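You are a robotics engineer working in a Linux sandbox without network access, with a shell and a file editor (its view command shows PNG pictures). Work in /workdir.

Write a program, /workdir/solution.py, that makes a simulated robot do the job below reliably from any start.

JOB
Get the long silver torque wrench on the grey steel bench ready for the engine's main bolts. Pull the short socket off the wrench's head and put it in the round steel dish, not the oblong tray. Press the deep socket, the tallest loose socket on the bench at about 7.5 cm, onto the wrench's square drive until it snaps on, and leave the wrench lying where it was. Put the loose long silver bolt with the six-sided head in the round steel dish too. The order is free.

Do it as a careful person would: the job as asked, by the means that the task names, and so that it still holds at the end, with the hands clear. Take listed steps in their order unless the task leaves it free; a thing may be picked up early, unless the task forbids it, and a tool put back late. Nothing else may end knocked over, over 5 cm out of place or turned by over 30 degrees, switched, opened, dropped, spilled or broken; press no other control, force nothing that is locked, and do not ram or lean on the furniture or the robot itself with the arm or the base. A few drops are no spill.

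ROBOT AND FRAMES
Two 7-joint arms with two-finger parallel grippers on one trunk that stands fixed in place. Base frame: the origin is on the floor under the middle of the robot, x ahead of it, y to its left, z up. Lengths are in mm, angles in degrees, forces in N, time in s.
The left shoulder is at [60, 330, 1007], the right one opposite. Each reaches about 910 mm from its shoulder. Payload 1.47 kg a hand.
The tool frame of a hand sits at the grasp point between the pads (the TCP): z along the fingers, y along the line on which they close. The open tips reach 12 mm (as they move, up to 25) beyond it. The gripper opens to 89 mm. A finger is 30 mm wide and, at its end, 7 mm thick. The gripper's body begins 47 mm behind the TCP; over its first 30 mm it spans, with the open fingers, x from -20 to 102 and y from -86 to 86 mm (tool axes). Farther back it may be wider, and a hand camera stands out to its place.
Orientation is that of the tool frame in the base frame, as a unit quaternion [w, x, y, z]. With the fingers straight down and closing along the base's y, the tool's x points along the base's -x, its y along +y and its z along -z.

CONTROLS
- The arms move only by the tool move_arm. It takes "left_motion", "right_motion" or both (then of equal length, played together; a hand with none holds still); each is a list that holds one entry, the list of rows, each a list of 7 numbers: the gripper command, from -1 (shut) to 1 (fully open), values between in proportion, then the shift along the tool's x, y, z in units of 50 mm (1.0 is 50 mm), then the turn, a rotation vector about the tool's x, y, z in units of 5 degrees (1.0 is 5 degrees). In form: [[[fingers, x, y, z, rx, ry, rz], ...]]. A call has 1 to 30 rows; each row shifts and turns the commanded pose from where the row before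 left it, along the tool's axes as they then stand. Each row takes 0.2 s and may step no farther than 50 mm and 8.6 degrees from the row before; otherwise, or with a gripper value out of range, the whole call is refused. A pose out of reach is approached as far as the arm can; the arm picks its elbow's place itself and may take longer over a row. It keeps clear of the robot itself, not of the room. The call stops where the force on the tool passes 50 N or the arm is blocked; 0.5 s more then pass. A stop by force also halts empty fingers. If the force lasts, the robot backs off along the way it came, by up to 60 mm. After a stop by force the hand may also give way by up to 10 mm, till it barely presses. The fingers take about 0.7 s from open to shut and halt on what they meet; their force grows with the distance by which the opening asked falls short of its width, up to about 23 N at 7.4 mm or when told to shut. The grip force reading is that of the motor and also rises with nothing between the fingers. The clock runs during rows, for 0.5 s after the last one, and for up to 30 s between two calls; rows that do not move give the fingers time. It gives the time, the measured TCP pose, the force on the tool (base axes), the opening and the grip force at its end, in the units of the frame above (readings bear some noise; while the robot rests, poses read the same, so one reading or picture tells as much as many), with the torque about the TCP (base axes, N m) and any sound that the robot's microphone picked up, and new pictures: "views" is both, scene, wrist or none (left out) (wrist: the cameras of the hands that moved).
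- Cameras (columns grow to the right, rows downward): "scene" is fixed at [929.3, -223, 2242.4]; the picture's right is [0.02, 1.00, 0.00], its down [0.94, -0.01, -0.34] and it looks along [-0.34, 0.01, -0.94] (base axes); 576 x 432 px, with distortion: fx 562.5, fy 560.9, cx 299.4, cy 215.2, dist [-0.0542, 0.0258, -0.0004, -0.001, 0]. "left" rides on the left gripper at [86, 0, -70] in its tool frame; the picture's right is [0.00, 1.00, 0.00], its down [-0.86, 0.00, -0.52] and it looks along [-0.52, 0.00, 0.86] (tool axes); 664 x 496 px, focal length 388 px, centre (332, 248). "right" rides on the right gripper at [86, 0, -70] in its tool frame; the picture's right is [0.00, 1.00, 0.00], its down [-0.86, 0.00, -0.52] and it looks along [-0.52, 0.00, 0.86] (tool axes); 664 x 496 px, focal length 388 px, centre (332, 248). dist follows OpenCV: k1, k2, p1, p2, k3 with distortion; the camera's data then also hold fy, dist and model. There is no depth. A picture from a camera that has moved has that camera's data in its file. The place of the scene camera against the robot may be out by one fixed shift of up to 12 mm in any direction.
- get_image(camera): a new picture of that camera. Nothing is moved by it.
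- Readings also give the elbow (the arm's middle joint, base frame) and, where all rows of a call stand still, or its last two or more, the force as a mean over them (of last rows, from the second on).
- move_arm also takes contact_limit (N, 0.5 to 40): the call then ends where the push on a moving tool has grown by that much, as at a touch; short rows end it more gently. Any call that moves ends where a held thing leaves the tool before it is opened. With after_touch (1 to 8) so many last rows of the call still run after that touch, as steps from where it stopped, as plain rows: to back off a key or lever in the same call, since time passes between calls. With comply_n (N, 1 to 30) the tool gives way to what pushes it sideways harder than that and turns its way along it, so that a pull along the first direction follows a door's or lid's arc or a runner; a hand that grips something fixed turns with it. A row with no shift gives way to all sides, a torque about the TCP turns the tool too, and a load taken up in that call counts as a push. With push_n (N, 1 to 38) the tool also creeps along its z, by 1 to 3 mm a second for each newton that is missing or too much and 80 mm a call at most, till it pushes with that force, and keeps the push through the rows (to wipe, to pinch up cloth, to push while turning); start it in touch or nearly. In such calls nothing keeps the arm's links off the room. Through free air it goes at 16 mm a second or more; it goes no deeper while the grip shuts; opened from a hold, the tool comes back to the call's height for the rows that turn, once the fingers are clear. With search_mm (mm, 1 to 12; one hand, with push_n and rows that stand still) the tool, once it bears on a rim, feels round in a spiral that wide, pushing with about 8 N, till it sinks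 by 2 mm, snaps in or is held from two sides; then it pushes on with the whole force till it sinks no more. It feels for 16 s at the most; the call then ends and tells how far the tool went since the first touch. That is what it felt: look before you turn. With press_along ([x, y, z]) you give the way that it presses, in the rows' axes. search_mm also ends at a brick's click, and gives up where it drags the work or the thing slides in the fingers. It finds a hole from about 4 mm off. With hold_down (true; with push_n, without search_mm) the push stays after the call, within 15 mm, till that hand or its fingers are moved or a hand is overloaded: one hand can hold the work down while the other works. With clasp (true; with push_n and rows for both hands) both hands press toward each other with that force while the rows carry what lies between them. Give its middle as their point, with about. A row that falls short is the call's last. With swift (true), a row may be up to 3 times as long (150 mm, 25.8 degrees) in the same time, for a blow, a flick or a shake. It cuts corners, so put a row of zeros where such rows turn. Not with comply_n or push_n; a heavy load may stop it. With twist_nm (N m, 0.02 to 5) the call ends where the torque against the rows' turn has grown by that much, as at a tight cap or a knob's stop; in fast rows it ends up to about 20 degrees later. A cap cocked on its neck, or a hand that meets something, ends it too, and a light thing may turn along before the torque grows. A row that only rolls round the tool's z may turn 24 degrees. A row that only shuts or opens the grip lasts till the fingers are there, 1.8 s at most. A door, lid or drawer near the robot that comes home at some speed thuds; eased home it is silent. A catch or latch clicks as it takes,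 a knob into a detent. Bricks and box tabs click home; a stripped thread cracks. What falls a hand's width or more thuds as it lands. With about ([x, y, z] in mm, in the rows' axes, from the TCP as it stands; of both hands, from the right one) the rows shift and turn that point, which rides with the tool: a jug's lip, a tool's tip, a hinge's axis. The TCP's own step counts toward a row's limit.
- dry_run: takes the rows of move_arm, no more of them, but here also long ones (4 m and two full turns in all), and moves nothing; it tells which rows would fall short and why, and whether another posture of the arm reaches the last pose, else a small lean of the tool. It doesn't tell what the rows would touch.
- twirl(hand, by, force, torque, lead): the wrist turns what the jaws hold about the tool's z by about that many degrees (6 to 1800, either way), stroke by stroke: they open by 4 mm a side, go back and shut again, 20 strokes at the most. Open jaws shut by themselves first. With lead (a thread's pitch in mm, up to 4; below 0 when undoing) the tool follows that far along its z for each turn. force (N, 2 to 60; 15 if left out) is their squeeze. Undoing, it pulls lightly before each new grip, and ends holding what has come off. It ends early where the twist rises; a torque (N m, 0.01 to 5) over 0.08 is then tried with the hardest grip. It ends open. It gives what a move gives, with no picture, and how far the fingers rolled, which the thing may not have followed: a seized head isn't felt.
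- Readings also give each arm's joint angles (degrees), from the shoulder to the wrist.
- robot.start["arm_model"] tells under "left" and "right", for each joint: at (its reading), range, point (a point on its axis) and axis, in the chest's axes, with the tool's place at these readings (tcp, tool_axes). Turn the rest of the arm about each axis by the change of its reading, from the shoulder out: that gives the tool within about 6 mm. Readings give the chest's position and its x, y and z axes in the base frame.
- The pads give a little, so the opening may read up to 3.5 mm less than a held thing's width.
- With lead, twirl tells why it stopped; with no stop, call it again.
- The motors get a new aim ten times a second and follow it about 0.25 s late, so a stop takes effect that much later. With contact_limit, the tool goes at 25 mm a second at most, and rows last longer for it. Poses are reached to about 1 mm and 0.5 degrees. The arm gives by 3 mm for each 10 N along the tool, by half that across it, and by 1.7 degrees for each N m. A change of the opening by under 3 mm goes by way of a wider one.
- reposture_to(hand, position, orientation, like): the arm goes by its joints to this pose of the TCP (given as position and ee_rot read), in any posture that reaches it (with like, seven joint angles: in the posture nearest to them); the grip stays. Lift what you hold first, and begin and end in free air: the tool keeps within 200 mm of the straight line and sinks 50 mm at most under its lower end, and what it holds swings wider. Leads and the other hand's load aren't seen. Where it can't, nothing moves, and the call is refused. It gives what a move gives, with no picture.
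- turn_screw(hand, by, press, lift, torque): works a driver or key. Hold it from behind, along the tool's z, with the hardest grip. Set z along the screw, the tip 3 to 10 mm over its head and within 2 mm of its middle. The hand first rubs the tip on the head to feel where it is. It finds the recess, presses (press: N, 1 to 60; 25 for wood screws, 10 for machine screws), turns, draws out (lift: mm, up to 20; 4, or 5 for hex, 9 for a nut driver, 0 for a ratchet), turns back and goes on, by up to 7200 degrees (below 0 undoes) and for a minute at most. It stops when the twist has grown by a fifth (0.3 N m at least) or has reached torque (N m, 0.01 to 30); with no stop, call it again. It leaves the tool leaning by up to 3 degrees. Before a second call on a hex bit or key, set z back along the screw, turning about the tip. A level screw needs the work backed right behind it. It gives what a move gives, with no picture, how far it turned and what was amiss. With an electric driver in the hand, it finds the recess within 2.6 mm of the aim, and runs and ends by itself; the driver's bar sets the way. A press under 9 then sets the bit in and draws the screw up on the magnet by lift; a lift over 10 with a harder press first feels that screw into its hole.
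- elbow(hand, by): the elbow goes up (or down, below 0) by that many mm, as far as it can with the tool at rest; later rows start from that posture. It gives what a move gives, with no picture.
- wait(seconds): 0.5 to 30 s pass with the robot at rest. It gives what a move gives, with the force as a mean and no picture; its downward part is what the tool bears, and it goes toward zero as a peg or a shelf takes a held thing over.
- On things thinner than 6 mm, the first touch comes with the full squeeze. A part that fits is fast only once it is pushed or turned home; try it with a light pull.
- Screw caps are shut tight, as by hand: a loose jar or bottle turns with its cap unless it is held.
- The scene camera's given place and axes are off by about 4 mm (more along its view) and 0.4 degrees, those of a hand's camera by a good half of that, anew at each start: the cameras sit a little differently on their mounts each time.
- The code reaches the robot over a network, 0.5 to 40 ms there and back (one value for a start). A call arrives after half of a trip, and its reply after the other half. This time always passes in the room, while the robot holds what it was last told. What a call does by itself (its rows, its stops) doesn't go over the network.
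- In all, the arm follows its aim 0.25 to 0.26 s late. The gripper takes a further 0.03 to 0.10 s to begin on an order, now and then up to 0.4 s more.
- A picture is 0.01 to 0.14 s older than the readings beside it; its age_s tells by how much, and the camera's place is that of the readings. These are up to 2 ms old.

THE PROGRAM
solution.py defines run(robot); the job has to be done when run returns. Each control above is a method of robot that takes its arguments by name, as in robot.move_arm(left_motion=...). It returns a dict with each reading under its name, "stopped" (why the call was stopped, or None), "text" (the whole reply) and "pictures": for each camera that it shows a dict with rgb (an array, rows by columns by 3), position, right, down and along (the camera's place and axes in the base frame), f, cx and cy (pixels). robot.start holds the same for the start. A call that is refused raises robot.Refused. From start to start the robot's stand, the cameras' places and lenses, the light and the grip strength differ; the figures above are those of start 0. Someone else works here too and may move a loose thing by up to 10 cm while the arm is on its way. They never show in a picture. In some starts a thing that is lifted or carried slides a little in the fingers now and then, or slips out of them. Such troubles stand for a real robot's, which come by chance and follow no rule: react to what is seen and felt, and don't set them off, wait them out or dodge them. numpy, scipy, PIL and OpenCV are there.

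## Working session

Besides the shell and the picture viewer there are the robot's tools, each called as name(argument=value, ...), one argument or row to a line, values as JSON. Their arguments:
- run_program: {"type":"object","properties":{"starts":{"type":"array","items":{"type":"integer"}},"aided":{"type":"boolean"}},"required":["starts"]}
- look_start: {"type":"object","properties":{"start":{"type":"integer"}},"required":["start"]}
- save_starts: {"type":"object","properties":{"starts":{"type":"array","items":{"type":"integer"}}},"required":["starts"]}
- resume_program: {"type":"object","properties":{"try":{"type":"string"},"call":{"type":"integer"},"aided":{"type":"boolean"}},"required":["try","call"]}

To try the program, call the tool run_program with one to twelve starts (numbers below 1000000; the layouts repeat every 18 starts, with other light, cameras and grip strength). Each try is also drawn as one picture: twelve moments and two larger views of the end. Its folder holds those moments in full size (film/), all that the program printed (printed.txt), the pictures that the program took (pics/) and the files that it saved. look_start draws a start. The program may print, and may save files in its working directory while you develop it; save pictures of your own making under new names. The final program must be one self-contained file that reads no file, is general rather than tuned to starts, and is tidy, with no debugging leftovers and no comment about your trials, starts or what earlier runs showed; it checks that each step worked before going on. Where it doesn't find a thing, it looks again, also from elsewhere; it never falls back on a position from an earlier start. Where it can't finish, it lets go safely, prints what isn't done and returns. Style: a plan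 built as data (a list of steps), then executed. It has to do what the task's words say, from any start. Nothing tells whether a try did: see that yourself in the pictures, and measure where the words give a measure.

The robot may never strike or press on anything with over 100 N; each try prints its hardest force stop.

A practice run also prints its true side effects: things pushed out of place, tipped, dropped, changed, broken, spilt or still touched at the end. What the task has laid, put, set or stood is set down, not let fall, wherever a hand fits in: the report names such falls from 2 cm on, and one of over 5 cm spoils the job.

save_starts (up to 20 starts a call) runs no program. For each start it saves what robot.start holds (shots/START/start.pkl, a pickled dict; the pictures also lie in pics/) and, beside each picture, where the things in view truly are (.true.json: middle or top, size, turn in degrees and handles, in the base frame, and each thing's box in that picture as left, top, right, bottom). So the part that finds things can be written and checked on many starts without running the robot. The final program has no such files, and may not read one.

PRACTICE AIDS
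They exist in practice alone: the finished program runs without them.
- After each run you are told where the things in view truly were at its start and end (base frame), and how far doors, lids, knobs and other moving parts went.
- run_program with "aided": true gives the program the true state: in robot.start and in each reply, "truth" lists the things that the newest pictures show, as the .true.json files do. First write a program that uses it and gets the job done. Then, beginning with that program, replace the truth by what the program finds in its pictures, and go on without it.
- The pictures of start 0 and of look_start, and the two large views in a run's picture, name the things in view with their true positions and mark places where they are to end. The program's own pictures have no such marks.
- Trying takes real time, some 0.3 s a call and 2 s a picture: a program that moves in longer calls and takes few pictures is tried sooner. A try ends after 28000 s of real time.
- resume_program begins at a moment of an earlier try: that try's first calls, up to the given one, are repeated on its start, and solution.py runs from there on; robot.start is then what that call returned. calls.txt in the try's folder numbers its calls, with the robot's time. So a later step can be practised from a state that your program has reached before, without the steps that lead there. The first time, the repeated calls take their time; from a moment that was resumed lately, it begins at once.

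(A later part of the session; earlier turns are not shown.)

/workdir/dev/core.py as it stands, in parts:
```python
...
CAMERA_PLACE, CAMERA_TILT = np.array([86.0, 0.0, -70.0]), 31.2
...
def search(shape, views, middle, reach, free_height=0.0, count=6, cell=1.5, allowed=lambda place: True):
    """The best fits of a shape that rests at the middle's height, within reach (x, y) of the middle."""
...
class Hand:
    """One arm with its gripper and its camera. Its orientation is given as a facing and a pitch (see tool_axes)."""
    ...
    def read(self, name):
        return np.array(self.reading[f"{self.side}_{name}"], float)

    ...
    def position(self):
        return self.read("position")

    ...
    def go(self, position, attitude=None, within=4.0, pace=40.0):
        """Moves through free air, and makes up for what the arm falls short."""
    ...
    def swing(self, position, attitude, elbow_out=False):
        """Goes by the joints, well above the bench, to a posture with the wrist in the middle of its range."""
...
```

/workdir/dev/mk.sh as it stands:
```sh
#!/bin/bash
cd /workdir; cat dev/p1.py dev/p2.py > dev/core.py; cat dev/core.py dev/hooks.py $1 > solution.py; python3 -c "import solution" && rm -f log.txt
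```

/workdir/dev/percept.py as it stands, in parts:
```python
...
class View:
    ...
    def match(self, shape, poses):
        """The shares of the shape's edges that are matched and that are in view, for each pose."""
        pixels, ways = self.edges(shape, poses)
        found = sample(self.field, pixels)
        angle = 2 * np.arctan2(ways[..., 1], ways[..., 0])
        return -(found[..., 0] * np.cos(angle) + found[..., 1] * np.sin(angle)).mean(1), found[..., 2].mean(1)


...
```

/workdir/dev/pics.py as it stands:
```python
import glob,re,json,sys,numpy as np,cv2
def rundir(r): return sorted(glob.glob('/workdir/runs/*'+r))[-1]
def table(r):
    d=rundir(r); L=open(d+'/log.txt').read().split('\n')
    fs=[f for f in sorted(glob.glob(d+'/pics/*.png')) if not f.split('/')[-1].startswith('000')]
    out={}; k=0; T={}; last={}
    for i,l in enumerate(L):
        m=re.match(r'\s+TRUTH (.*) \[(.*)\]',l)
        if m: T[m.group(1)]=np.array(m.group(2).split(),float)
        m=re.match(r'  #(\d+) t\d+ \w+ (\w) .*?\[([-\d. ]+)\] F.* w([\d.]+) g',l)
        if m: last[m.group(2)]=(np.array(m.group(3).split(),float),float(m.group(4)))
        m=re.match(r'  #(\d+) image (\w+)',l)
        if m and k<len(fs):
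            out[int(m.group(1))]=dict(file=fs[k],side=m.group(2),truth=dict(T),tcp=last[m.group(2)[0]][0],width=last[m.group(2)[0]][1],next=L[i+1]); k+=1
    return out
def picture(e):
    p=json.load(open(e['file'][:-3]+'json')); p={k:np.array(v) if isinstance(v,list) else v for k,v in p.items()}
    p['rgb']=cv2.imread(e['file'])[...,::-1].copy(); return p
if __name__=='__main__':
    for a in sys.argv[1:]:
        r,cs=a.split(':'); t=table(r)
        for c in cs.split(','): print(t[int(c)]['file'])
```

View /workdir/runs/021_start110/film.png

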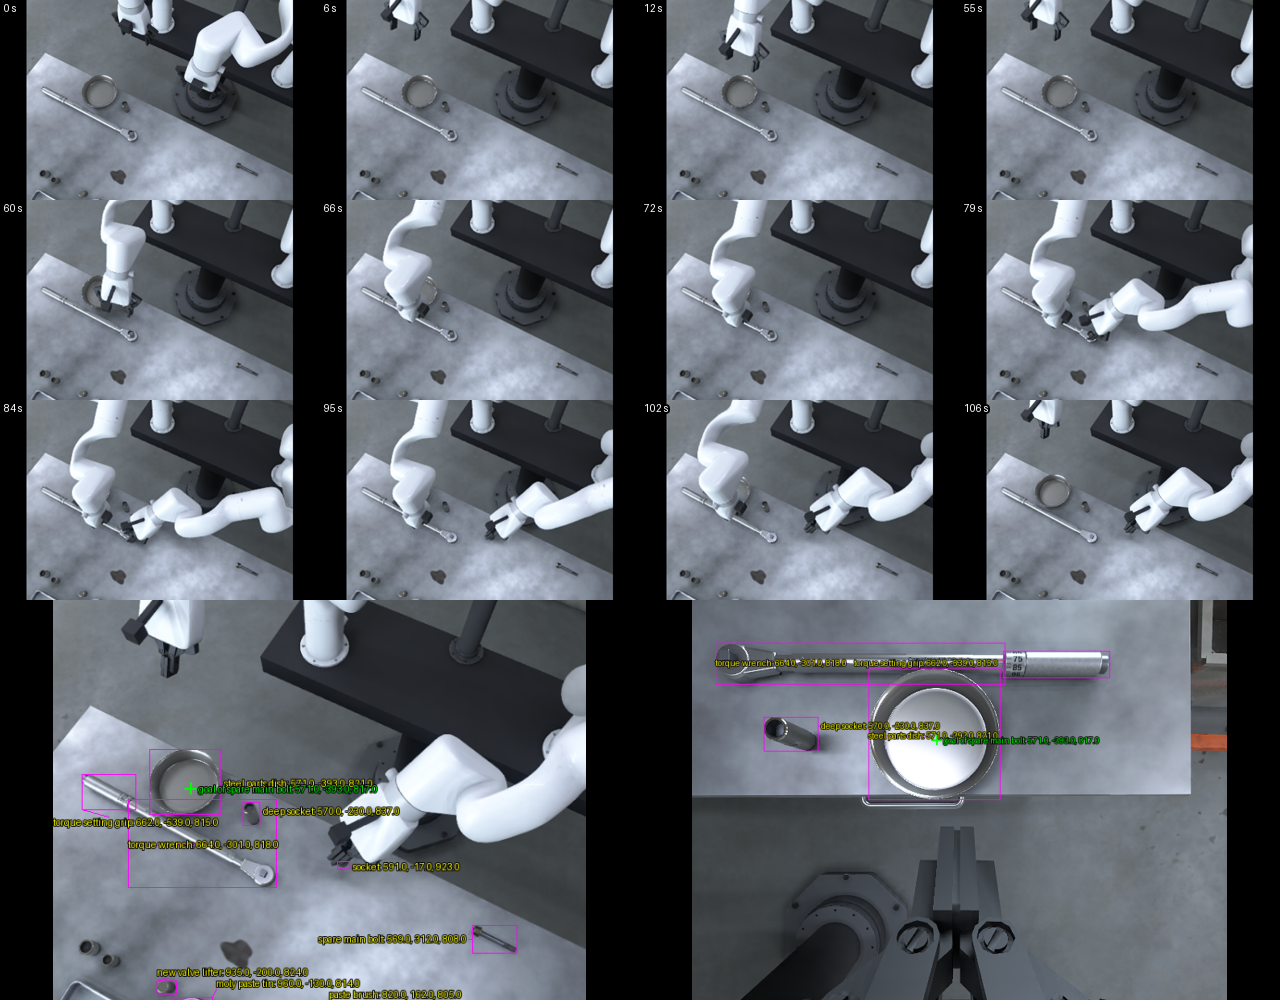

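```bash
cd /workdir/runs/021_start110; ls; head -12 printed.txt; cut -c1-260 calls.txt | sed -n 25,75p
```

```text
calls.txt
film
film.png
pics
printed.txt
solution.py
Setback in 'pull the short socket off the wrench': the short socket slipped out
Setback in clearing the hands: it found no way there; nothing moved
Setback in clearing the hands: it found no way there; nothing moved
Setback in 'pull the short socket off the wrench': it found no way there; nothing moved
Setback in clearing the hands: it found no way there; nothing moved
Setback in clearing the hands: it found no way there; nothing moved
Setback in 'pull the short socket off the wrench': it found no way there; nothing moved
Setback in clearing the hands: it found no way there; nothing moved
Setback in clearing the hands: it found no way there; nothing moved
Setback in 'pull the short socket off the wrench': it found no way there; nothing moved
Setback in clearing the hands: it found no way there; nothing moved
Setback in clearing the hands: it found no way there; nothing moved
25 70.8 s move_arm
26 72.5 s move_arm
27 74.2 s move_arm
28 77.4 s reposture_to
29 79.0 s move_arm
30 79.1 s get_image
31 80.3 s move_arm
32 83.0 s move_arm
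33 84.2 s move_arm
34 86.1 s move_arm
35 88.0 s move_arm
36 89.9 s move_arm
37 93.9 s move_arm
38 95.0 s move_arm
39 96.1 s move_arm
40 97.2 s move_arm
41 98.7 s move_arm
42 99.8 s move_arm
43 101.6 s move_arm
44 102.7 s move_arm
45 105.7 s reposture_to
```

```bash
cd /workdir; cat dev/hooks.py; cat dev/lg.py; ls runs/021_start110/film runs/021_start110/pics; sed -n 43,60p runs/021_start110/calls.txt; dev/mk.sh
```

```text
# ================= development hooks =================
import time as _time, traceback as _tb, pickle as _pk
_log = open('log.txt', 'w'); _n = [0]; _seen = {}
def _w(*a):
    print(*a, file=_log, flush=True)
def _f(v, d=1): return '[' + ' '.join(('%.' + str(d) + 'f') % x for x in np.ravel(v)) + ']'
_NAMES = {id(s): n + str(i) for n, l in SHAPES.items() for i, s in enumerate(l)}
def _t(t): return 'None' if t is None else '%s %s %.2f' % (_NAMES.get(id(t.shape), '?'), _f(t.pose), t.match)
class _Proxy:
    def __init__(s, r): s._r = r; s.start = r.start; s.Refused = r.Refused; s._truth(r.start)
    def _truth(s, r):
        for t in r.get('truth') or []:
            n = t['name']
            if n in ('torque wrench', 'socket', 'deep socket', 'spare main bolt', 'steel parts dish') and t['centre'][0] < 900:
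                v = np.r_[t['centre'], t['yaw'], t['tilt']]
                if n not in _seen or np.abs(v - _seen[n]).max() > 0.9: _w('      TRUTH', n, _f(v, 0))
                _seen[n] = v
    def __getattr__(s, name):
        fn = getattr(s._r, name)
        def call(**kw):
            _n[0] += 1
            try: r = fn(**kw)
            except Exception as e:
                _w('  #%d %s REFUSED %s' % (_n[0], name, e)); raise
            if name == 'get_image':
                _w('  #%d image %s' % (_n[0], kw['camera']))
            else:
                h = kw.get('hand') or ('left' if 'left_motion' in kw else 'right')
                rows = (kw.get(h + '_motion') or [[]])[0]
                opt = {k: v for k, v in kw.items() if k not in ('left_motion', 'right_motion', 'hand', 'position', 'orientation', 'like')}
                ex = [l[:150] for l in r['text'].split('\n') if not l.startswith(('clock', 'left_', 'right_', 'chest', 'left joints', 'right joints')) and l]
                _w('  #%d t%.0f %s %s n%d %s' % (_n[0], r['clock'], name[:4], h[0], len(rows), opt or ''), _f(r[h + '_position']), 'F' + _f(r.get(h + '_mean force', r[h + '_contact_force'])), 'w%.1f g%.0f' % (r[h + '_grip_width'], r[h + '_grip_force']), _f(r[h + '_joint angles'], 0), ex or '')
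            s._truth(r)
            return r
        return call
def _wrap(cls, name):
    fn = getattr(cls, name)
    def w(*a, **k):
        if name not in _QUIET: _w('>', name, *[x for x in a if isinstance(x, str)], *['%s %s w%.0f a%.0f room %.0f' % (x.hand.side, _f(x.attitude, 0), x.width, x.aperture, min(99, a[0].grasp_room(a[1], x))) for x in a if isinstance(x, Grasp)])
        try: r = fn(*a, **k)
        except Setback as e:
            _w('! %s: %s' % (name, e)); raise
        if name in _QUIET or isinstance(r, Thing): _w('   =', name, *[x for x in a if isinstance(x, str)], _t(r) if r is None or isinstance(r, Thing) else r)
        if name == 'inspect_drive': _w('   = on drive', a[0].on_drive, _t(a[0].things.get(a[0].on_drive)))
        if name == 'clear_hands' or name == 'pull_off': _w('   = bench', a[0].bench)
        if name == 'survey': _w('   = bench', a[0].bench, _t(a[0].things.get(DISH)), _t(a[0].left.mount), _t(a[0].right.mount))
        return r
    setattr(cls, name, w)
_QUIET = ('spot', 'free_spot', 'holds_fast')
for _k in list(vars(Job)):
    if _k in _QUIET or _k in ('survey', 'locate', 'inspect_drive', 'pick_up', 'carry', 'set_down', 'pull_off', 'press_on', 'stow', 'clear_hands', 'stand_up', 'offer_up', 'confirm', 'in_dish'): _wrap(Job, _k)
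PLAN = [Step(s.text, getattr(Job, s.is_done.__name__), next((getattr(Job, k) for k in ('survey', 'pull_off', 'press_on', 'stow') if k == s.act.__name__), s.act), s.subject) for s in PLAN]
_bm = best_match
def best_match(things):
    things = sorted(things, key=lambda t: -t.match)
    if things and id(things[0].shape) in _NAMES:
        o = next((t for t in things if apart(t.place, things[0].place) > 12), None)
        _w('     best', _t(things[0]), '| next', _t(o))
    return _bm(things)
_rf = refine
def refine(shape, pose, views, steps):
    r = _rf(shape, pose, views, steps)
    import sys as _s
    f = _s._getframe(1); c = f.f_code.co_name
    if c in ('confirm', 'inspect_drive') or (c == '<genexpr>' and shape is DRIVE_SHAPE): _w('     fit', c, _t(r))
    return r
_run = run
def run(robot):
    t = _time.process_time()
    try: _run(_Proxy(robot))
    except Exception: _w(_tb.format_exc()); print(_tb.format_exc()[-600:])
    _w('cpu', _time.process_time() - t)
import sys,re
# lg.py run [from_call [to_call]] [-a]
a=[x for x in sys.argv[1:] if x[0]!='-']; full='-a' in sys.argv
import glob
f=glob.glob('/workdir/runs/*'+a[0]+'/log.txt')[-1]; lo=int(a[1]) if len(a)>1 else 0; hi=int(a[2]) if len(a)>2 else 1e9
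n=0
for l in open(f):
    m=re.match(r'  #(\d+)',l)
    if m: n=int(m.group(1))
    if not lo<=n<=hi: continue
    l=l.rstrip()
    if m and not full and not l.endswith("]") : 
        if 'image' not in l: continue
    l=re.sub(r' \[-?\d+( -?\d+){6}\]','',l) if '-j' not in sys.argv else l
    l=re.sub(r"stopped in row (\d+) \(\w+ hand\): the force on the tool changed.*",r'TOUCH r\1',l).replace("'contact_limit'",'cl').replace('   ',' ')
    print(l[:190])
runs/021_start110/film:
00_0s.png
01_6s.png
02_12s.png
03_55s.png
04_60s.png
05_66s.png
06_72s.png
07_79s.png
08_84s.png
09_95s.png
10_102s.png
11_106s.png

runs/021_start110/pics:
000_left.json
000_left.png
000_right.json
000_right.png
000_scene.json
000_scene.png
005_right.json
005_right.png
008_right.json
008_right.png
010_right.json
010_right.png
013_left.json
013_left.png
016_left.json
016_left.png
018_left.json
018_left.png
022_right.json
022_right.png
025_right.json
025_right.png
027_right.json
027_right.png
038_left.json
038_left.png
43 101.6 s move_arm
44 102.7 s move_arm
45 105.7 s reposture_to
```

run_program(
  starts=[110],
  aided=true,
)

```text
start 110: the program ran to its end; ended at 305 s after 159 calls; force stops 0; side effects: spare main bolt was let fall 5 cm into its place; picture: runs/022_start110/film.png
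truly, at the start (base frame, mm): torque wrench middle [660.0, -303.0, 818.0], turned -90.0 degrees; spare main bolt middle [569.0, 312.0, 808.0], turned 0.0 degrees; steel parts dish middle [559.0, -365.0, 821.0], turned -90.0 degrees; deep socket middle [570.0, -230.0, 837.0], turned -90.0 degrees; socket middle [660.0, -150.0, 845.0], turned -90.0 degrees
truly, at the end (base frame, mm): torque wrench middle [663.0, -303.0, 818.0], turned -90.0 degrees; spare main bolt middle [567.0, -379.0, 822.0], turned 2.0 degrees; steel parts dish middle [559.0, -365.0, 821.0], turned -90.0 degrees; socket middle [595.0, -370.0, 834.0], turned -122.0 degrees; torque setting grip middle [661.0, -541.0, 815.0], turned to 200.2 degrees (shut 0.0, open 300.0); deep socket middle [664.0, -150.0, 862.0], turned -89.0 degrees
truly, parts that move: torque setting grip turns from 0 (shut) to 300 (open) degrees: 200 at the start, 200 to 200.3 on the way, 200.2 at the end; fastener drawer slides from 0 (shut) to 360 (open) mm: 0 at the start, 0 to 0 on the way, 0 at the end; gasket drawer slides from 0 (shut) to 360 (open) mm: 0 at the start, 0 to 0 on the way, 0 at the end
Setback in 'put the bolt in the dish': the thing in the right hand slipped out
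Setback in 'put the bolt in the dish': the thing in the right hand slipped out
Setback in 'put the bolt in the dish': the thing in the right hand slipped out
Setback in 'put the bolt in the dish': the hand met something on its way to the bolt
All done.
```

```bash
cd /workdir; python3 dev/lg.py 022_start110 120 200 -a -j; cat > solution.py <<'E'
import numpy as np
def run(robot):
    print(robot.start["text"])
    robot.get_image(camera="left")
    robot.get_image(camera="scene")
E
```

```text
  #120 t238 move r n30  [560.4 197.6 862.5] F[0.4 0.4 -0.1] w0.0 g23 [42 39 5 94 19 13 -30] ['stopped in row 11 (right hand): the held thing left the tool; the commanded pose is now the meas
  TRUTH spare main bolt [560 287 808 -24 86]
! carry: the thing in the right hand slipped out
! stow: the thing in the right hand slipped out
> clear_hands
  #121 t239 move r n5  [560.4 197.2 972.0] F[-0.3 -0.3 0.1] w0.0 g23 [44 30 2 90 15 27 -24]
  #122 t242 repo r n0  [460.6 -419.8 1096.5] F[-0.2 0.4 0.2] w0.0 g23 [-17 -36 0 139 12 47 -22]
 = bench 800.2999999999998
> in_dish bolt
> locate dish
  #123 t244 move r n6  [521.7 -363.3 967.3] F[0.2 0.1 -0.1] w88.8 g0 [-17 -18 13 148 11 19 -8]
  #124 image right
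   best dish0 [559.4 -364.7 800.3 0.0] 0.85 | next dish0 [576.4 -358.8 800.3 0.0] 0.40
 = spot dish dish0 [559.4 -364.7 800.3 0.0] 0.85
> stow bolt
> locate bolt
  #125 t246 repo r n0  [460.1 -420.2 1097.4] F[-0.5 -0.5 -0.4] w88.8 g0 [-16 -36 -0 139 11 47 -22]
  #126 t249 move l n9  [523.6 208.2 967.4] F[0.1 -0.2 -0.2] w89.0 g0 [-5 -16 20 145 14 19 -10]
  #127 image left
   best bolt0 [559.8 286.3 800.3 246.9] 0.68 | next bolt0 [567.1 303.4 800.3 66.5] 0.35
 = spot bolt bolt0 [559.8 286.3 800.3 246.9] 0.68
  #128 t251 move l n5  [479.3 290.8 965.4] F[-0.5 0.4 0.2] w89.0 g0 [-7 -28 14 156 16 20 -12]
  #129 image left
   best bolt0 [559.9 285.2 800.3 247.6] 0.80 | next bolt0 [564.1 297.3 800.3 245.0] 0.39
 = spot bolt bolt0 [559.9 285.2 800.3 247.6] 0.80
> pick_up bolt right [428 35] w10 a32 room 99
  #130 t254 repo l n0  [460.4 419.6 1095.8] F[-0.1 0.2 0.8] w89.0 g0 [-16 -36 0 140 12 47 -22]
  #131 t260 move r n27  [555.3 279.4 887.0] F[0.4 0.3 0.0] w32.9 g0 [35 51 21 72 -6 27 -19]
  #132 t261 move r n3  [558.1 279.5 889.9] F[0.1 0.2 -0.1] w32.9 g0 [35 51 21 72 -6 26 -19]
> confirm bolt
  #133 image right
   fit confirm bolt0 [559.9 285.1 800.3 247.1] 0.75
  #134 t265 move r n15 {cl: 4.0} [558.4 280.5 831.6] F[0.4 -0.5 0.5] w32.9 g0 [35 56 20 72 -7 21 -20]
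  #135 t266 move r n1  [558.4 280.5 831.3] F[-0.1 -0.1 -0.1] w9.8 g28 [35 56 20 72 -7 21 -20]
  TRUTH spare main bolt [561 287 808 -24 86]
> carry
  #136 t273 move r n30  [548.9 -143.3 861.8] F[-0.1 0.8 -1.2] w9.8 g28 [97 33 -69 129 -7 27 78]
  TRUTH spare main bolt [554 -148 835 -128 91]
  #137 t276 move r n16  [541.7 -363.5 909.8] F[0.0 -0.2 -0.7] w9.8 g28 [78 39 -78 118 3 57 94]
  TRUTH spare main bolt [541 -370 881 178 93]
> confirm dish
  #138 image right
   fit confirm dish0 [560.6 -364.8 800.3 0.0] 0.78
> set_down
  #139 t278 move r n20 {cl: 3} [542.1 -363.5 901.9] F[0.3 0.3 0.1] w0.0 g22 [78 39 -77 118 4 56 94] ['stopped in row 4 (right hand): the held thing left the tool; the commanded pose is now t
  TRUTH spare main bolt [567 -379 822 2 86]
  TRUTH socket [595 -370 834 -122 0]
! set_down: the thing in the right hand slipped out
! stow: the thing in the right hand slipped out
> clear_hands
  #140 t279 move r n4  [541.7 -365.1 970.9] F[-0.5 -0.2 0.6] w0.0 g23 [83 35 -85 113 -0 64 92]
  #141 t282 repo r n0  [460.4 -420.6 1097.2] F[0.4 0.2 0.0] w0.0 g22 [-17 -36 0 139 12 47 -22]
 = bench 800.2999999999998
> in_dish bolt
> locate dish
  #142 t284 move r n6  [521.8 -359.8 964.9] F[0.6 0.1 -0.3] w88.9 g0 [-16 -18 13 148 11 19 -8]
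  #143 image right
   best dish0 [559.6 -364.9 800.3 0.0] 0.86 | next dish0 [579.0 -355.5 800.3 0.0] 0.40
 = spot dish dish0 [559.6 -364.9 800.3 0.0] 0.86
> stow bolt
> locate bolt
  #144 t285 move r n3  [506.3 -361.7 966.5] F[-0.3 -0.0 -0.1] w88.9 g0 [-15 -22 12 152 12 18 -9]
  #145 image right
   best bolt0 [567.6 -377.3 814.3 78.7] 0.86 | next bolt0 [666.8 -541.9 800.3 92.8] 0.42
 = spot bolt bolt0 [567.6 -377.3 814.3 78.7] 0.86
> pick_up bolt right [44 0] w10 a56 room 3
  #146 t290 move r n11  [567.6 -371.5 899.5] F[-0.2 -0.3 -0.1] w56.0 g0 [-8 12 4 114 -1 55 -48]
> confirm bolt
  #147 image right
   fit confirm bolt0 [568.4 -377.8 814.3 78.8] 0.61
  #148 t292 move r n15 {cl: 4.0} [567.8 -372.3 874.7] F[0.1 0.0 0.3] w56.0 g0 [-8 14 4 116 -1 51 -48] ["TOUCH r8
! pick_up: the hand met something on its way to the bolt
! stow: the hand met something on its way to the bolt
> clear_hands
  #149 t294 move r n5  [567.2 -373.7 973.0] F[-0.5 -0.0 0.6] w56.0 g0 [-8 7 4 107 -1 66 -48]
  #150 t295 repo r n0  [459.7 -420.4 1097.5] F[1.3 0.3 -0.2] w56.0 g0 [-17 -36 0 139 12 47 -22]
 = bench 800.2999999999998
> in_dish bolt
> locate dish
  #151 t297 move r n6  [521.8 -360.7 963.7] F[0.6 -0.0 0.2] w88.8 g0 [-16 -18 14 148 11 19 -8]
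  #152 image right
   best dish0 [559.8 -365.0 800.3 0.0] 0.85 | next dish0 [570.3 -347.6 800.3 0.0] 0.39
 = spot dish dish0 [559.8 -365.0 800.3 0.0] 0.85
> locate bolt
  #153 t298 move r n3  [530.6 -373.9 966.3] F[0.0 0.1 -0.2] w88.8 g0 [-18 -16 13 147 10 18 -7]
  #154 image right
   best bolt0 [567.5 -377.4 814.3 78.9] 0.87 | next bolt0 [572.6 -355.4 814.3 253.4] 0.38
 = spot bolt bolt0 [567.5 -377.4 814.3 78.9] 0.87
> in_dish short socket
> locate dish
  #155 t301 move r n3  [522.6 -362.7 965.8] F[0.0 -0.2 -0.3] w88.8 g0 [-16 -18 13 148 11 18 -8]
  #156 image right
   best dish0 [559.4 -364.8 800.3 0.0] 0.87 | next dish0 [574.8 -365.9 800.3 0.0] 0.40
 = spot dish dish0 [559.4 -364.8 800.3 0.0] 0.87
> locate short socket
  #157 t302 move r n3  [555.2 -364.3 966.7] F[0.5 0.1 0.0] w88.8 g0 [-18 -12 15 142 8 18 -6]
  #158 image right
   best short socket0 [595.5 -370.0 814.3 0.0] 0.84 | next short socket1 [453.4 -318.9 800.3 364.7] 0.31
 = spot short socket short socket0 [595.5 -370.0 814.3 0.0] 0.84
> clear_hands
  #159 t305 repo r n0  [459.6 -419.8 1097.2] F[0.4 0.3 -0.5] w88.8 g0 [-16 -36 0 139 12 47 -22]
 = bench 800.2999999999998
cpu 74.59837217
```

resume_program(
  try="021_start110",
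  call=37,
  aided=true,
)

```text
start 110: the program ran to its end; ended at 94 s after 2 calls; force stops 0; side effects: torque wrench is still touched; socket is still touched; picture: runs/023_start110/film.png
truly, at the start (base frame, mm): torque wrench middle [660.0, -303.0, 818.0], turned -90.0 degrees; spare main bolt middle [569.0, 312.0, 808.0], turned 0.0 degrees; steel parts dish middle [559.0, -365.0, 821.0], turned -90.0 degrees; deep socket middle [570.0, -230.0, 837.0], turned -90.0 degrees; socket middle [660.0, -150.0, 845.0], turned -90.0 degrees
truly, at the end (base frame, mm): torque wrench middle [664.0, -301.0, 818.0], turned -90.0 degrees; spare main bolt middle [569.0, 312.0, 808.0], turned 0.0 degrees; steel parts dish middle [571.0, -393.0, 821.0], turned -89.0 degrees; socket middle [590.0, -14.0, 822.0], turned -61.0 degrees; deep socket middle [570.0, -230.0, 837.0], turned -90.0 degrees; torque setting grip middle [662.0, -539.0, 814.0], turned to 200.2 degrees (shut 0.0, open 300.0); new valve lifter middle [935.0, -200.0, 824.0], turned -90.0 degrees; socket middle [945.0, -320.0, 820.0], turned -90.0 degrees; paste brush middle [820.0, 162.0, 805.0], turned -85.0 degrees; socket middle [945.0, -370.0, 820.0], turned -90.0 degrees; moly paste tin middle [960.0, -130.0, 814.0], turned -90.0 degrees; bolt tray middle [1060.0, -260.0, 812.0], turned -88.0 degrees
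truly, parts that move: torque setting grip turns from 0 (shut) to 300 (open) degrees: 200 at the start, 200 to 200.2 on the way, 200.2 at the end; fastener drawer slides from 0 (shut) to 360 (open) mm: 0 at the start, 0 to 0 on the way, 0 at the end; gasket drawer slides from 0 (shut) to 360 (open) mm: 0 at the start, 0 to 0 on the way, 0 at the end
clock: 93.9
left_position: [591.1, -10.6, 869.3]
left_ee_rot: [0.104, 0.889, -0.261, 0.362]
left_contact_force: [1.5, 1.7, 5.9]
left_mean force: [-0.07, 0.37, 2.41]
left_wrist_torque: [0.01, -0.01, -0.04]
left_grip_width: 4.0
left_grip_force: 26.3
left_joint angles: [-20.8, 38.4, 53.1, 113.4, -106.6, 17.1, 80.9]
left_elbow: [268.8, 364.5, 1214.7]
right_position: [664.1, -279.0, 849.8]
right_ee_rot: [0.007, -0.705, 0.709, -0.007]
right_contact_force: [-8.8, 0.4, 29.4]
right_mean force: [-8.72, 0.23, 29.91]
right_still pressing with: 30
right_wrist_torque: [0.04, 0.25, -0.01]
right_grip_width: 0.0
right_grip_force: 22.4
right_joint angles: [-1.9, 32.5, 8.3, 92.6, -5.6, 54.1, 98.6]
right_elbow: [262.7, -329.3, 1226.6]
left joints allow a turn about the tool's z of: [350.0, -130.0]
chest position: [-1.0, 0.1, 1007.2]
chest axes: [[1.0, 0.0, 0.0009], [0.0, 1.0, -0.0003], [-0.0009, 0.0003, 1.0]]
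```

```bash
cd /workdir; ls runs/023_start110/pics; python3 - <<'E'
from PIL import Image
import glob
fs=sorted(glob.glob('runs/023_start110/pics/*.png'))
print(fs)
a=Image.open([f for f in fs if 'left' in f][-1]).convert('RGB')
b=Image.open('runs/021_start110/film/11_106s.png').convert('RGB')
print(b.size)
o=Image.new('RGB',(a.width+b.width,max(a.height,b.height)))
o.paste(a,(0,0)); o.paste(b,(a.width,0)); o.save('/tmp/o.png')
E
```

```text
049_left.json
049_left.png
050_scene.json
050_scene.png
['runs/023_start110/pics/049_left.png', 'runs/023_start110/pics/050_scene.png']
(640, 400)
```

View /tmp/o.png

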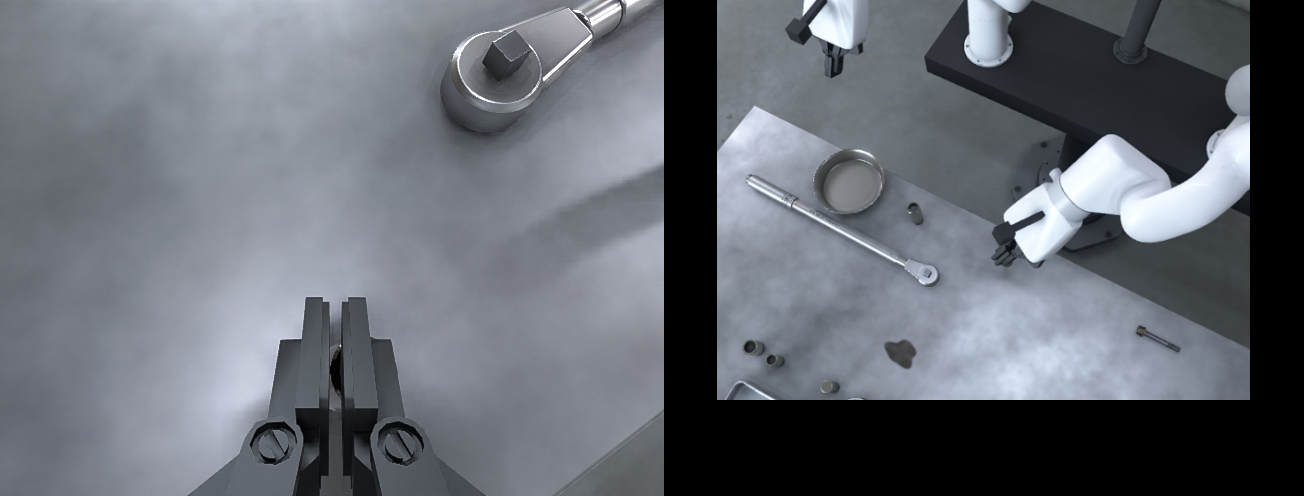

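```bash
cd /workdir; cat dev/core.py > solution.py; cat >> solution.py <<'E'

def run(robot):
    print("\n".join(l for l in robot.start["text"].split("\n") if l.startswith("left")))
    h = Hand(robot, "left"); h.aperture = 0
    def attempt(tag, f):
        try:
            f(); print(tag, "OK", h.position.round(), h.read("joint angles"), h.opening)
            return True
        except Exception as e:
            print(tag, "FAILED", e)
    goal = h.shoulder + [400, 90, 90]
    if attempt("plain", lambda: h.swing(goal, (0, CAMERA_TILT))): return
    attempt("rise", lambda: h.go(h.position + [0, 0, 60], within=10))
    if attempt("higher", lambda: h.swing(goal, (0, CAMERA_TILT))): return
    attempt("rise", lambda: h.go(h.position + [-40, 60, 60], within=10))
    if attempt("higher2", lambda: h.swing(goal, (0, CAMERA_TILT))): return
E
```

```text
(no output)
```

resume_program(
  try="021_start110",
  call=45,
  aided=true,
)

```text
start 110: the program ran to its end; ended at 109 s after 5 calls; force stops 0; side effects: socket is still touched; picture: runs/024_start110/film.png
truly, at the start (base frame, mm): torque wrench middle [660.0, -303.0, 818.0], turned -90.0 degrees; spare main bolt middle [569.0, 312.0, 808.0], turned 0.0 degrees; steel parts dish middle [559.0, -365.0, 821.0], turned -90.0 degrees; deep socket middle [570.0, -230.0, 837.0], turned -90.0 degrees; socket middle [660.0, -150.0, 845.0], turned -90.0 degrees
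truly, at the end (base frame, mm): torque wrench middle [664.0, -301.0, 818.0], turned -90.0 degrees; spare main bolt middle [569.0, 312.0, 808.0], turned 0.0 degrees; steel parts dish middle [571.0, -393.0, 821.0], turned -89.0 degrees; socket middle [556.0, 46.0, 1077.0], turned -85.0 degrees; deep socket middle [570.0, -230.0, 837.0], turned -90.0 degrees; torque setting grip middle [662.0, -539.0, 815.0], turned to 200.3 degrees (shut 0.0, open 300.0); paste brush middle [820.0, 162.0, 805.0], turned -85.0 degrees
truly, parts that move: torque setting grip turns from 0 (shut) to 300 (open) degrees: 200.2 at the start, 200.2 to 200.3 on the way, 200.3 at the end
left_position: [593.4, -11.8, 969.5]
left_ee_rot: [0.108, 0.889, -0.262, 0.36]
left_contact_force: [0.2, 1.0, -0.3]
left_wrist_torque: [0.0, 0.01, -0.02]
left_grip_width: 25.7
left_grip_force: 27.7
left_joint angles: [-31.0, 28.3, 65.0, 115.9, -74.5, 17.3, 54.5]
left_elbow: [218.3, 370.6, 1256.7]
plain FAILED it found no way there; nothing moved
rise OK [ 592.  -12. 1031.] [-40.3  25.7  77.5 114.7 -60.   22.8  42. ] 25.7
higher FAILED it found no way there; nothing moved
rise OK [ 553.   48. 1090.] [-73.4  31.1 110.9 123.1 -55.8  31.7  35. ] 25.7
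higher2 FAILED it found no way there; nothing moved
```

```bash
cd /workdir; python3 dev/lg.py 022_start110 34 56 -a -j; grep -l REFUSED runs/*/log.txt; grep -h REFUSED runs/*/log.txt | head -20
```

```text
  #34 t83 move l n7  [658.4 -146.6 856.4] F[3.6 -0.6 -15.0] w25.6 g28 [1 60 51 82 -90 25 54]
  TRUTH torque wrench [662 -303 818 -90 0]
  TRUTH socket [662 -150 845 -90 0]
  #35 t85 move l n7  [657.0 -147.8 876.7] F[0.4 -0.1 -0.7] w25.6 g28 [0 59 52 83 -87 26 52] ['heard: pop']
  TRUTH socket [661 -151 865 -90 0]
 = free_spot short socket [600.  -10.  800.3]
> carry
  #36 t89 move l n15  [598.2 -9.5 867.0] F[-0.5 0.6 -0.7] w25.6 g28 [-20 39 52 112 -106 18 80]
  TRUTH socket [602 -12 855 -84 0]
> set_down
  #37 t92 move l n13 {cl: 3} [599.2 -11.4 832.1] F[-0.5 0.6 1.3] w25.6 g27 [-18 44 51 111 -115 20 86] ["TOUCH r11
  TRUTH socket [603 -14 820 -84 1]
  #38 t93 move l n1  [599.4 -11.4 831.6] F[-0.1 0.1 0.1] w42.1 g0 [-18 45 51 111 -115 20 87]
  TRUTH socket [604 -14 820 -84 0]
  #39 t95 move l n6  [598.9 -11.5 890.7] F[-0.1 -0.4 -0.1] w42.1 g0 [-21 36 53 113 -99 17 75]
  #40 t96 move l n4  [597.9 -10.9 970.9] F[-0.3 0.1 0.5] w42.1 g0 [-30 28 64 115 -75 18 55]
  #41 t99 repo l n0  [460.3 420.2 1096.9] F[-0.3 0.4 -0.9] w42.1 g0 [-17 -36 1 140 12 47 -22]
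  #42 t102 move r n10  [658.5 -281.3 898.9] F[0.7 -0.1 -0.2] w0.0 g22 [-2 29 8 90 -4 62 98]
 = bench 800.2999999999998
> inspect_drive
> locate wrench
  #43 t103 move r n4  [658.1 -282.4 951.2] F[-0.4 0.2 0.5] w0.0 g23 [-2 26 8 84 -4 69 98]
  #44 t107 move r n18  [625.9 -160.8 964.6] F[0.1 0.5 0.3] w88.8 g0 [-6 7 23 123 -8 20 6]
  #45 image right
   best wrench0 [663.8 -149.4 800.3 269.1] 0.77 | next wrench0 [653.4 -269.5 800.3 81.2] 0.41
 = spot wrench wrench0 [663.8 -149.4 800.3 269.1] 0.77
  #46 t110 move r n4  [626.2 -212.4 966.1] F[-0.3 -0.1 0.1] w88.8 g0 [-10 4 21 126 -3 20 2]
  #47 image right
   fit inspect_drive short socket0 [666.0 -152.0 818.5 269.1] 0.32
   fit inspect_drive deep socket0 [662.6 -149.9 828.7 269.1] 0.26
   fit <genexpr> ? [663.5 -149.6 800.3 269.6] 0.90
   fit <genexpr> ? [663.7 -149.6 800.3 284.1] 0.62
   fit <genexpr> ? [663.7 -150.1 800.3 344.1] 0.59
 = on drive None None
> inspect_drive
> locate wrench
  #48 t112 move r n4  [627.7 -158.8 966.0] F[0.2 0.0 -0.2] w88.8 g0 [-6 7 23 122 -6 20 5]
  #49 image right
   best wrench0 [663.4 -149.2 800.3 269.1] 0.76 | next wrench0 [652.8 -268.7 800.3 81.0] 0.41
 = spot wrench wrench0 [663.4 -149.2 800.3 269.1] 0.76
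  #50 t114 move r n4  [625.7 -210.5 965.9] F[0.0 -0.3 0.1] w88.8 g0 [-9 4 20 126 -5 19 4]
  #51 image right
   fit inspect_drive short socket0 [665.4 -151.9 818.5 269.1] 0.32
   fit inspect_drive deep socket0 [662.4 -149.3 827.9 269.1] 0.27
   fit <genexpr> ? [663.4 -149.9 800.3 270.1] 0.91
   fit <genexpr> ? [663.4 -149.9 800.3 284.1] 0.62
   fit <genexpr> ? [663.7 -150.2 800.3 344.1] 0.57
 = on drive None None
> press_on
> locate deep socket
  #52 t116 move r n5  [534.4 -239.7 966.2] F[-0.4 0.0 -0.1] w88.8 g0 [-9 -15 21 144 14 19 -11]
  #53 image right
   best deep socket0 [570.1 -230.2 800.3 0.0] 0.85 | next deep socket1 [493.6 -185.7 800.3 270.0] 0.37
 = spot deep socket deep socket0 [570.1 -230.2 800.3 0.0] 0.85
> pick_up deep socket right [15 0] w25 a47 room 25
  #54 t120 move r n7  [569.9 -230.0 913.3] F[0.2 0.1 -0.3] w47.6 g0 [-11 14 24 110 -6 57 1]
> confirm deep socket
  #55 image right
   fit confirm deep socket0 [571.5 -229.8 800.3 0.0] 0.73
  #56 t124 move r n15 {cl: 4.0} [569.1 -229.9 854.8] F[0.2 -0.7 -0.3] w47.6 g0 [-10 18 22 114 -9 49 2]
```

```bash
cd /workdir; cat > solution.py <<'E'
def show(r):
    print(r["clock"], r["stopped"], *[f"{k}={r['left_'+k]}" for k in ("position", "contact_force", "grip_width", "grip_force")])
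def run(robot):
    show(robot.start)
    for _ in range(4):
        show(robot.wait(seconds=0.5))
E
```

```text
(no output)
```

resume_program(
  try="021_start110",
  call=41,
  aided=true,
)

```text
start 110: the program ran to its end; ended at 103 s after 4 calls; force stops 0; side effects: torque wrench is still touched; socket is still touched; picture: runs/025_start110/film.png
truly, at the start (base frame, mm): torque wrench middle [660.0, -303.0, 818.0], turned -90.0 degrees; spare main bolt middle [569.0, 312.0, 808.0], turned 0.0 degrees; steel parts dish middle [559.0, -365.0, 821.0], turned -90.0 degrees; deep socket middle [570.0, -230.0, 837.0], turned -90.0 degrees; socket middle [660.0, -150.0, 845.0], turned -90.0 degrees
truly, at the end (base frame, mm): torque wrench middle [664.0, -301.0, 818.0], turned -90.0 degrees; spare main bolt middle [569.0, 312.0, 808.0], turned 0.0 degrees; steel parts dish middle [571.0, -393.0, 821.0], turned -89.0 degrees; socket middle [591.0, -11.0, 943.0], turned -85.0 degrees; deep socket middle [570.0, -230.0, 837.0], turned -90.0 degrees; torque setting grip middle [662.0, -539.0, 814.0], turned to 200.3 degrees (shut 0.0, open 300.0); new valve lifter middle [935.0, -200.0, 824.0], turned -90.0 degrees; socket middle [945.0, -320.0, 820.0], turned -90.0 degrees; socket middle [945.0, -370.0, 820.0], turned -90.0 degrees; paste brush middle [820.0, 162.0, 805.0], turned -85.0 degrees; moly paste tin middle [960.0, -130.0, 814.0], turned -90.0 degrees; bolt tray middle [1060.0, -260.0, 812.0], turned -88.0 degrees
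truly, parts that move: torque setting grip turns from 0 (shut) to 300 (open) degrees: 200.2 at the start, 200.2 to 200.3 on the way, 200.3 at the end
98.6 None position=[587.3, -8.7, 955.2] contact_force=[0.2, 1.0, -0.3] grip_width=25.6 grip_force=28.2
99.6 None position=[587.4, -8.7, 955.1] contact_force=[-0.1, 0.1, -0.4] grip_width=25.6 grip_force=28.4
100.6 None position=[587.4, -8.7, 955.1] contact_force=[-0.7, 0.7, -1.3] grip_width=25.6 grip_force=27.7
101.6 None position=[587.4, -8.7, 955.1] contact_force=[0.0, -0.4, -0.9] grip_width=25.6 grip_force=27.9
102.6 None position=[587.4, -8.7, 955.1] contact_force=[-0.2, -0.2, -0.6] grip_width=25.6 grip_force=28.0
```

```bash
cd /workdir; cat dev/falls.py; python3 - <<'E'
import glob,re
for f in sorted(glob.glob('runs/01[3-9]_*/log.txt')+glob.glob('runs/02[0-2]_*/log.txt')):
    L=open(f).read().split('\n')
    for i,l in enumerate(L):
        if l.startswith('> stow'):
            name=l[7:]
            seg=[]
            for m in L[i+1:]:
                if m.startswith(('> in_dish','> stow','> clear_hands')): break
                seg.append(m)
            sp=[m for m in seg if m.startswith('   = spot '+name) and 'None' not in m]
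            if not sp: continue
            z=float(re.search(r'\[(.*?)\]',sp[-1]).group(1).split()[2])
            if z>808:
                print(f.split('/')[1], sp[-1][10:], '|', [m for m in seg if m.startswith(('> pick_up','! stow'))])
E
```

```text
import glob,re,sys,numpy as np
rows=[]
for f in sorted(glob.glob('/workdir/runs/*/log.txt')):
    run=f.split('/')[-2]
    if run[:3]<sys.argv[1]: continue
    L=open(f).read().split('\n'); name=None; T={}
    for i,l in enumerate(L):
        m=re.match(r'> pick_up (\w+)',l)
        if m: name={'short':'socket','deep':'deep socket','bolt':'spare main bolt'}[m.group(1)]
        if l.startswith('> pull_off'): name='socket'
        m=re.match(r'\s+TRUTH (.*) \[(.*)\]',l)
        if m: T[m.group(1)]=np.array(m.group(2).split(),float)
        if 'left the tool' in l:
            tcp=np.array(re.search(r'\[([-\d. ]+)\] F',l).group(1).split(),float); t=T[name]
            for k in L[i+1:]:
                if k.startswith(('> pick_up','> pull_off')): break
                m=re.match(r'\s+TRUTH %s \[(.*)\]'%name,k)
                if m: t=np.array(m.group(1).split(),float)
            w=T['torque wrench']; d=T['steel parts dish']
            rows.append('%s #%s %s tcp(%.0f,%.0f,%.0f)->(%.0f,%.0f,%.0f t%.0f)'%(run[1:3]+'/'+run[9:],l.split()[0][1:],name[:2],*tcp,*t[:3],t[4]))
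for i in range(0,len(rows),2): print(' | '.join(rows[i:i+2]))
017_start23 short socket short socket1 [598.8 -369.4 814.2 174.5] 0.73 | ['> pick_up short socket right [354 0] w25 a35 room 2', '! stow: the thing in the right hand slipped out']
017_start23 short socket short socket1 [596.1 -373.2 814.2 176.1] 0.72 | ['> pick_up short socket right [356 0] w25 a35 room 0']
019_start29 short socket short socket1 [605.2 -361.6 814.2 351.4] 0.51 | ['! stow: the short socket is not where it was']
019_start31 short socket short socket0 [601.0 -353.9 814.1 0.0] 0.78 | []
019_start35 short socket short socket1 [598.6 -360.2 813.9 91.8] 0.76 | []
019_start37 bolt bolt0 [602.4 -350.0 814.1 76.1] 0.77 | ['> pick_up bolt right [76 20] w10 a20 room 4']
020_start31 bolt bolt0 [565.5 -423.6 814.2 260.4] 0.79 | ['> pick_up bolt right [260 0] w10 a32 room 15']
022_start110 bolt bolt0 [567.6 -377.3 814.3 78.7] 0.86 | ['> pick_up bolt right [44 0] w10 a56 room 3', '! stow: the hand met something on its way to the bolt']
```

```bash
cd /workdir; python3 dev/lg.py 022_start110 60 120 | grep -n "short socket\|TRUTH socket" | tail -8; cat dev/zoom.py | head -30; ls runs/022_start110/pics | tail -22
```

```text
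48:   fit confirm short socket0 [604.9 -13.9 800.3 0.0] 0.84
51:  TRUTH socket [604 -15 820 -83 0]
54:  TRUTH socket [593 -368 903 -117 0]
60:  TRUTH socket [593 -367 834 -117 0]
63:> in_dish short socket
70:> locate short socket
73:   best short socket0 [592.7 -366.4 814.3 0.0] 0.80 | next short socket1 [448.0 -319.2 800.3 361.1] 0.36
74: = spot short socket short socket0 [592.7 -366.4 814.3 0.0] 0.80
import sys; sys.path.insert(0,'/workdir/dev')
import pics,cv2,numpy as np,views
from core import *
# zoom.py truthname size run:call,call ...
name=sys.argv[1]; S=int(sys.argv[2]); ims=[]
for a in sys.argv[3:]:
    run,cs=a.split(':'); T=pics.table(run)
    for c in map(int,cs.split(',')):
        v=views.view(run,c,T); q=v.project(T[c]['truth'][name][:3]); im=pics.picture(T[c])['rgb'][...,::-1].copy()
        ims.append(cv2.resize(cv2.getRectSubPix(im,(S,S),(float(q[0]),float(q[1]))),(320,320),interpolation=cv2.INTER_CUBIC))
while len(ims)%4: ims.append(ims[0]*0)
cv2.imwrite('/tmp/o.png',np.vstack([np.hstack(ims[i:i+4]) for i in range(0,len(ims),4)]))
154_left.json
154_left.png
156_left.json
156_left.png
160_right.json
160_right.png
166_right.json
166_right.png
172_right.json
172_right.png
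174_right.json
174_right.png
176_right.json
176_right.png
182_right.json
182_right.png
184_right.json
184_right.png
186_right.json
186_right.png
188_right.json
188_right.png
```

```bash
cd /workdir; cat dev/ev.py; python3 - <<'E'
import glob,re,numpy as np
N={'short':'socket','deep':'deep socket','bolt':'spare main bolt'}
out=[]
for f in sorted(glob.glob('runs/00[5-9]_*/log.txt')+glob.glob('runs/01*/log.txt')+glob.glob('runs/02[0-2]_*/log.txt')):
    L=open(f).read().split('\n'); T={}; name=None; tcp=None; ref=None; w=0
    for i,l in enumerate(L):
        m=re.match(r'> pick_up (\w+)',l)
        if m and m.group(1) in N: name=N[m.group(1)]; ref=None
        if l.startswith('> pull_off'): name='socket'; ref=None
        m=re.match(r'\s+TRUTH (.*) \[(.*)\]',l)
        if m: T[m.group(1)]=np.array(m.group(2).split(),float)
        m=re.search(r'\[([-\d. ]+)\] F.* w([\d.]+) g',l)
        if m: tcp=np.array(m.group(1).split(),float); w=float(m.group(2))
        if l.startswith('> carry') and name in T and ref is None: ref=T[name][2]-tcp[2]; tilt=T[name][4]
        if (l.startswith(('> set_down','> confirm dish','> confirm wrench')) ) and ref is not None and name in T:
            d=T[name][2]-tcp[2]-ref
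            out.append((name,round(d),round(T[name][4]-tilt),w,f.split('/')[1])); ref=None
for n in N.values():
    v=[o for o in out if o[0]==n]
    print(n,len(v),sorted((o[1],o[2]) for o in v if abs(o[1])>2 or abs(o[2])>8))
print([o for o in out if o[1]<-14])
E
```

```text
import sys,re,glob
# events around carries: each carry with its calls and truth
for r in sys.argv[1:]:
    f=glob.glob('/workdir/runs/*'+r+'/log.txt')[-1]; L=open(f).read().split('\n'); print('==',r)
    i=0
    while i<len(L):
        if L[i].startswith('> carry'):
            j=i+1; out=[]
            while j<len(L) and not L[j].startswith(('> carry','> locate','> pick','> inspect','> in_dish')):
                l=L[j]
                m=re.match(r'  #(\d+) t(\d+) move (\w) n(\d+) .*?\[([-\d. ]+)\] F.* w([\d.]+) g',l)
                if m and len(out)<9: out.append('#%s n%s(%s)w%s%s%s'%(m.group(1),m.group(4),','.join('%.0f'%float(x) for x in m.group(5).split()),m.group(6)[:-2],' LEFT r'+re.search(r'row (\d+)',l).group(1) if 'left the tool' in l else '',' TOUCH' if 'changed by' in l else ''))
                m=re.match(r'\s+TRUTH (\w+).* \[(.*)\]',l)
                if m and len(out)<10: out.append('<%s %s>'%(m.group(1)[:2],m.group(2)))
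                j+=1
            print(' '.join(out)); i=j
        else: i+=1
socket 101 [(-33, 1), (-31, 7), (-31, 9), (-25, 2), (-24, 1), (-21, 5), (-20, 2)]
deep socket 77 [(-42, 4), (-29, 8), (-28, 4), (-24, -48), (-21, 1), (2, -90), (3, -90), (3, -90), (4, -90), (4, -89), (4, -88), (5, -90), (11, 75), (12, 75), (12, 76), (12, 76), (13, 76), (14, 76)]
spare main bolt 68 [(-7, -4), (-6, 7), (-4, -1)]
[('socket', -24, 1, 25.9, '012_start1'), ('socket', -20, 2, 26.5, '012_start4'), ('socket', -21, 5, 25.5, '016_start1'), ('socket', -31, 9, 25.5, '016_start17'), ('socket', -25, 2, 24.8, '016_start17'), ('deep socket', -21, 1, 24.5, '016_start20'), ('deep socket', -29, 8, 26.6, '016_start20'), ('socket', -31, 7, 25.1, '016_start20'), ('socket', -33, 1, 24.8, '017_start21'), ('deep socket', -28, 4, 25.4, '019_start37'), ('deep socket', -24, -48, 24.7, '020_start28'), ('deep socket', -42, 4, 25.2, '020_start28')]
```

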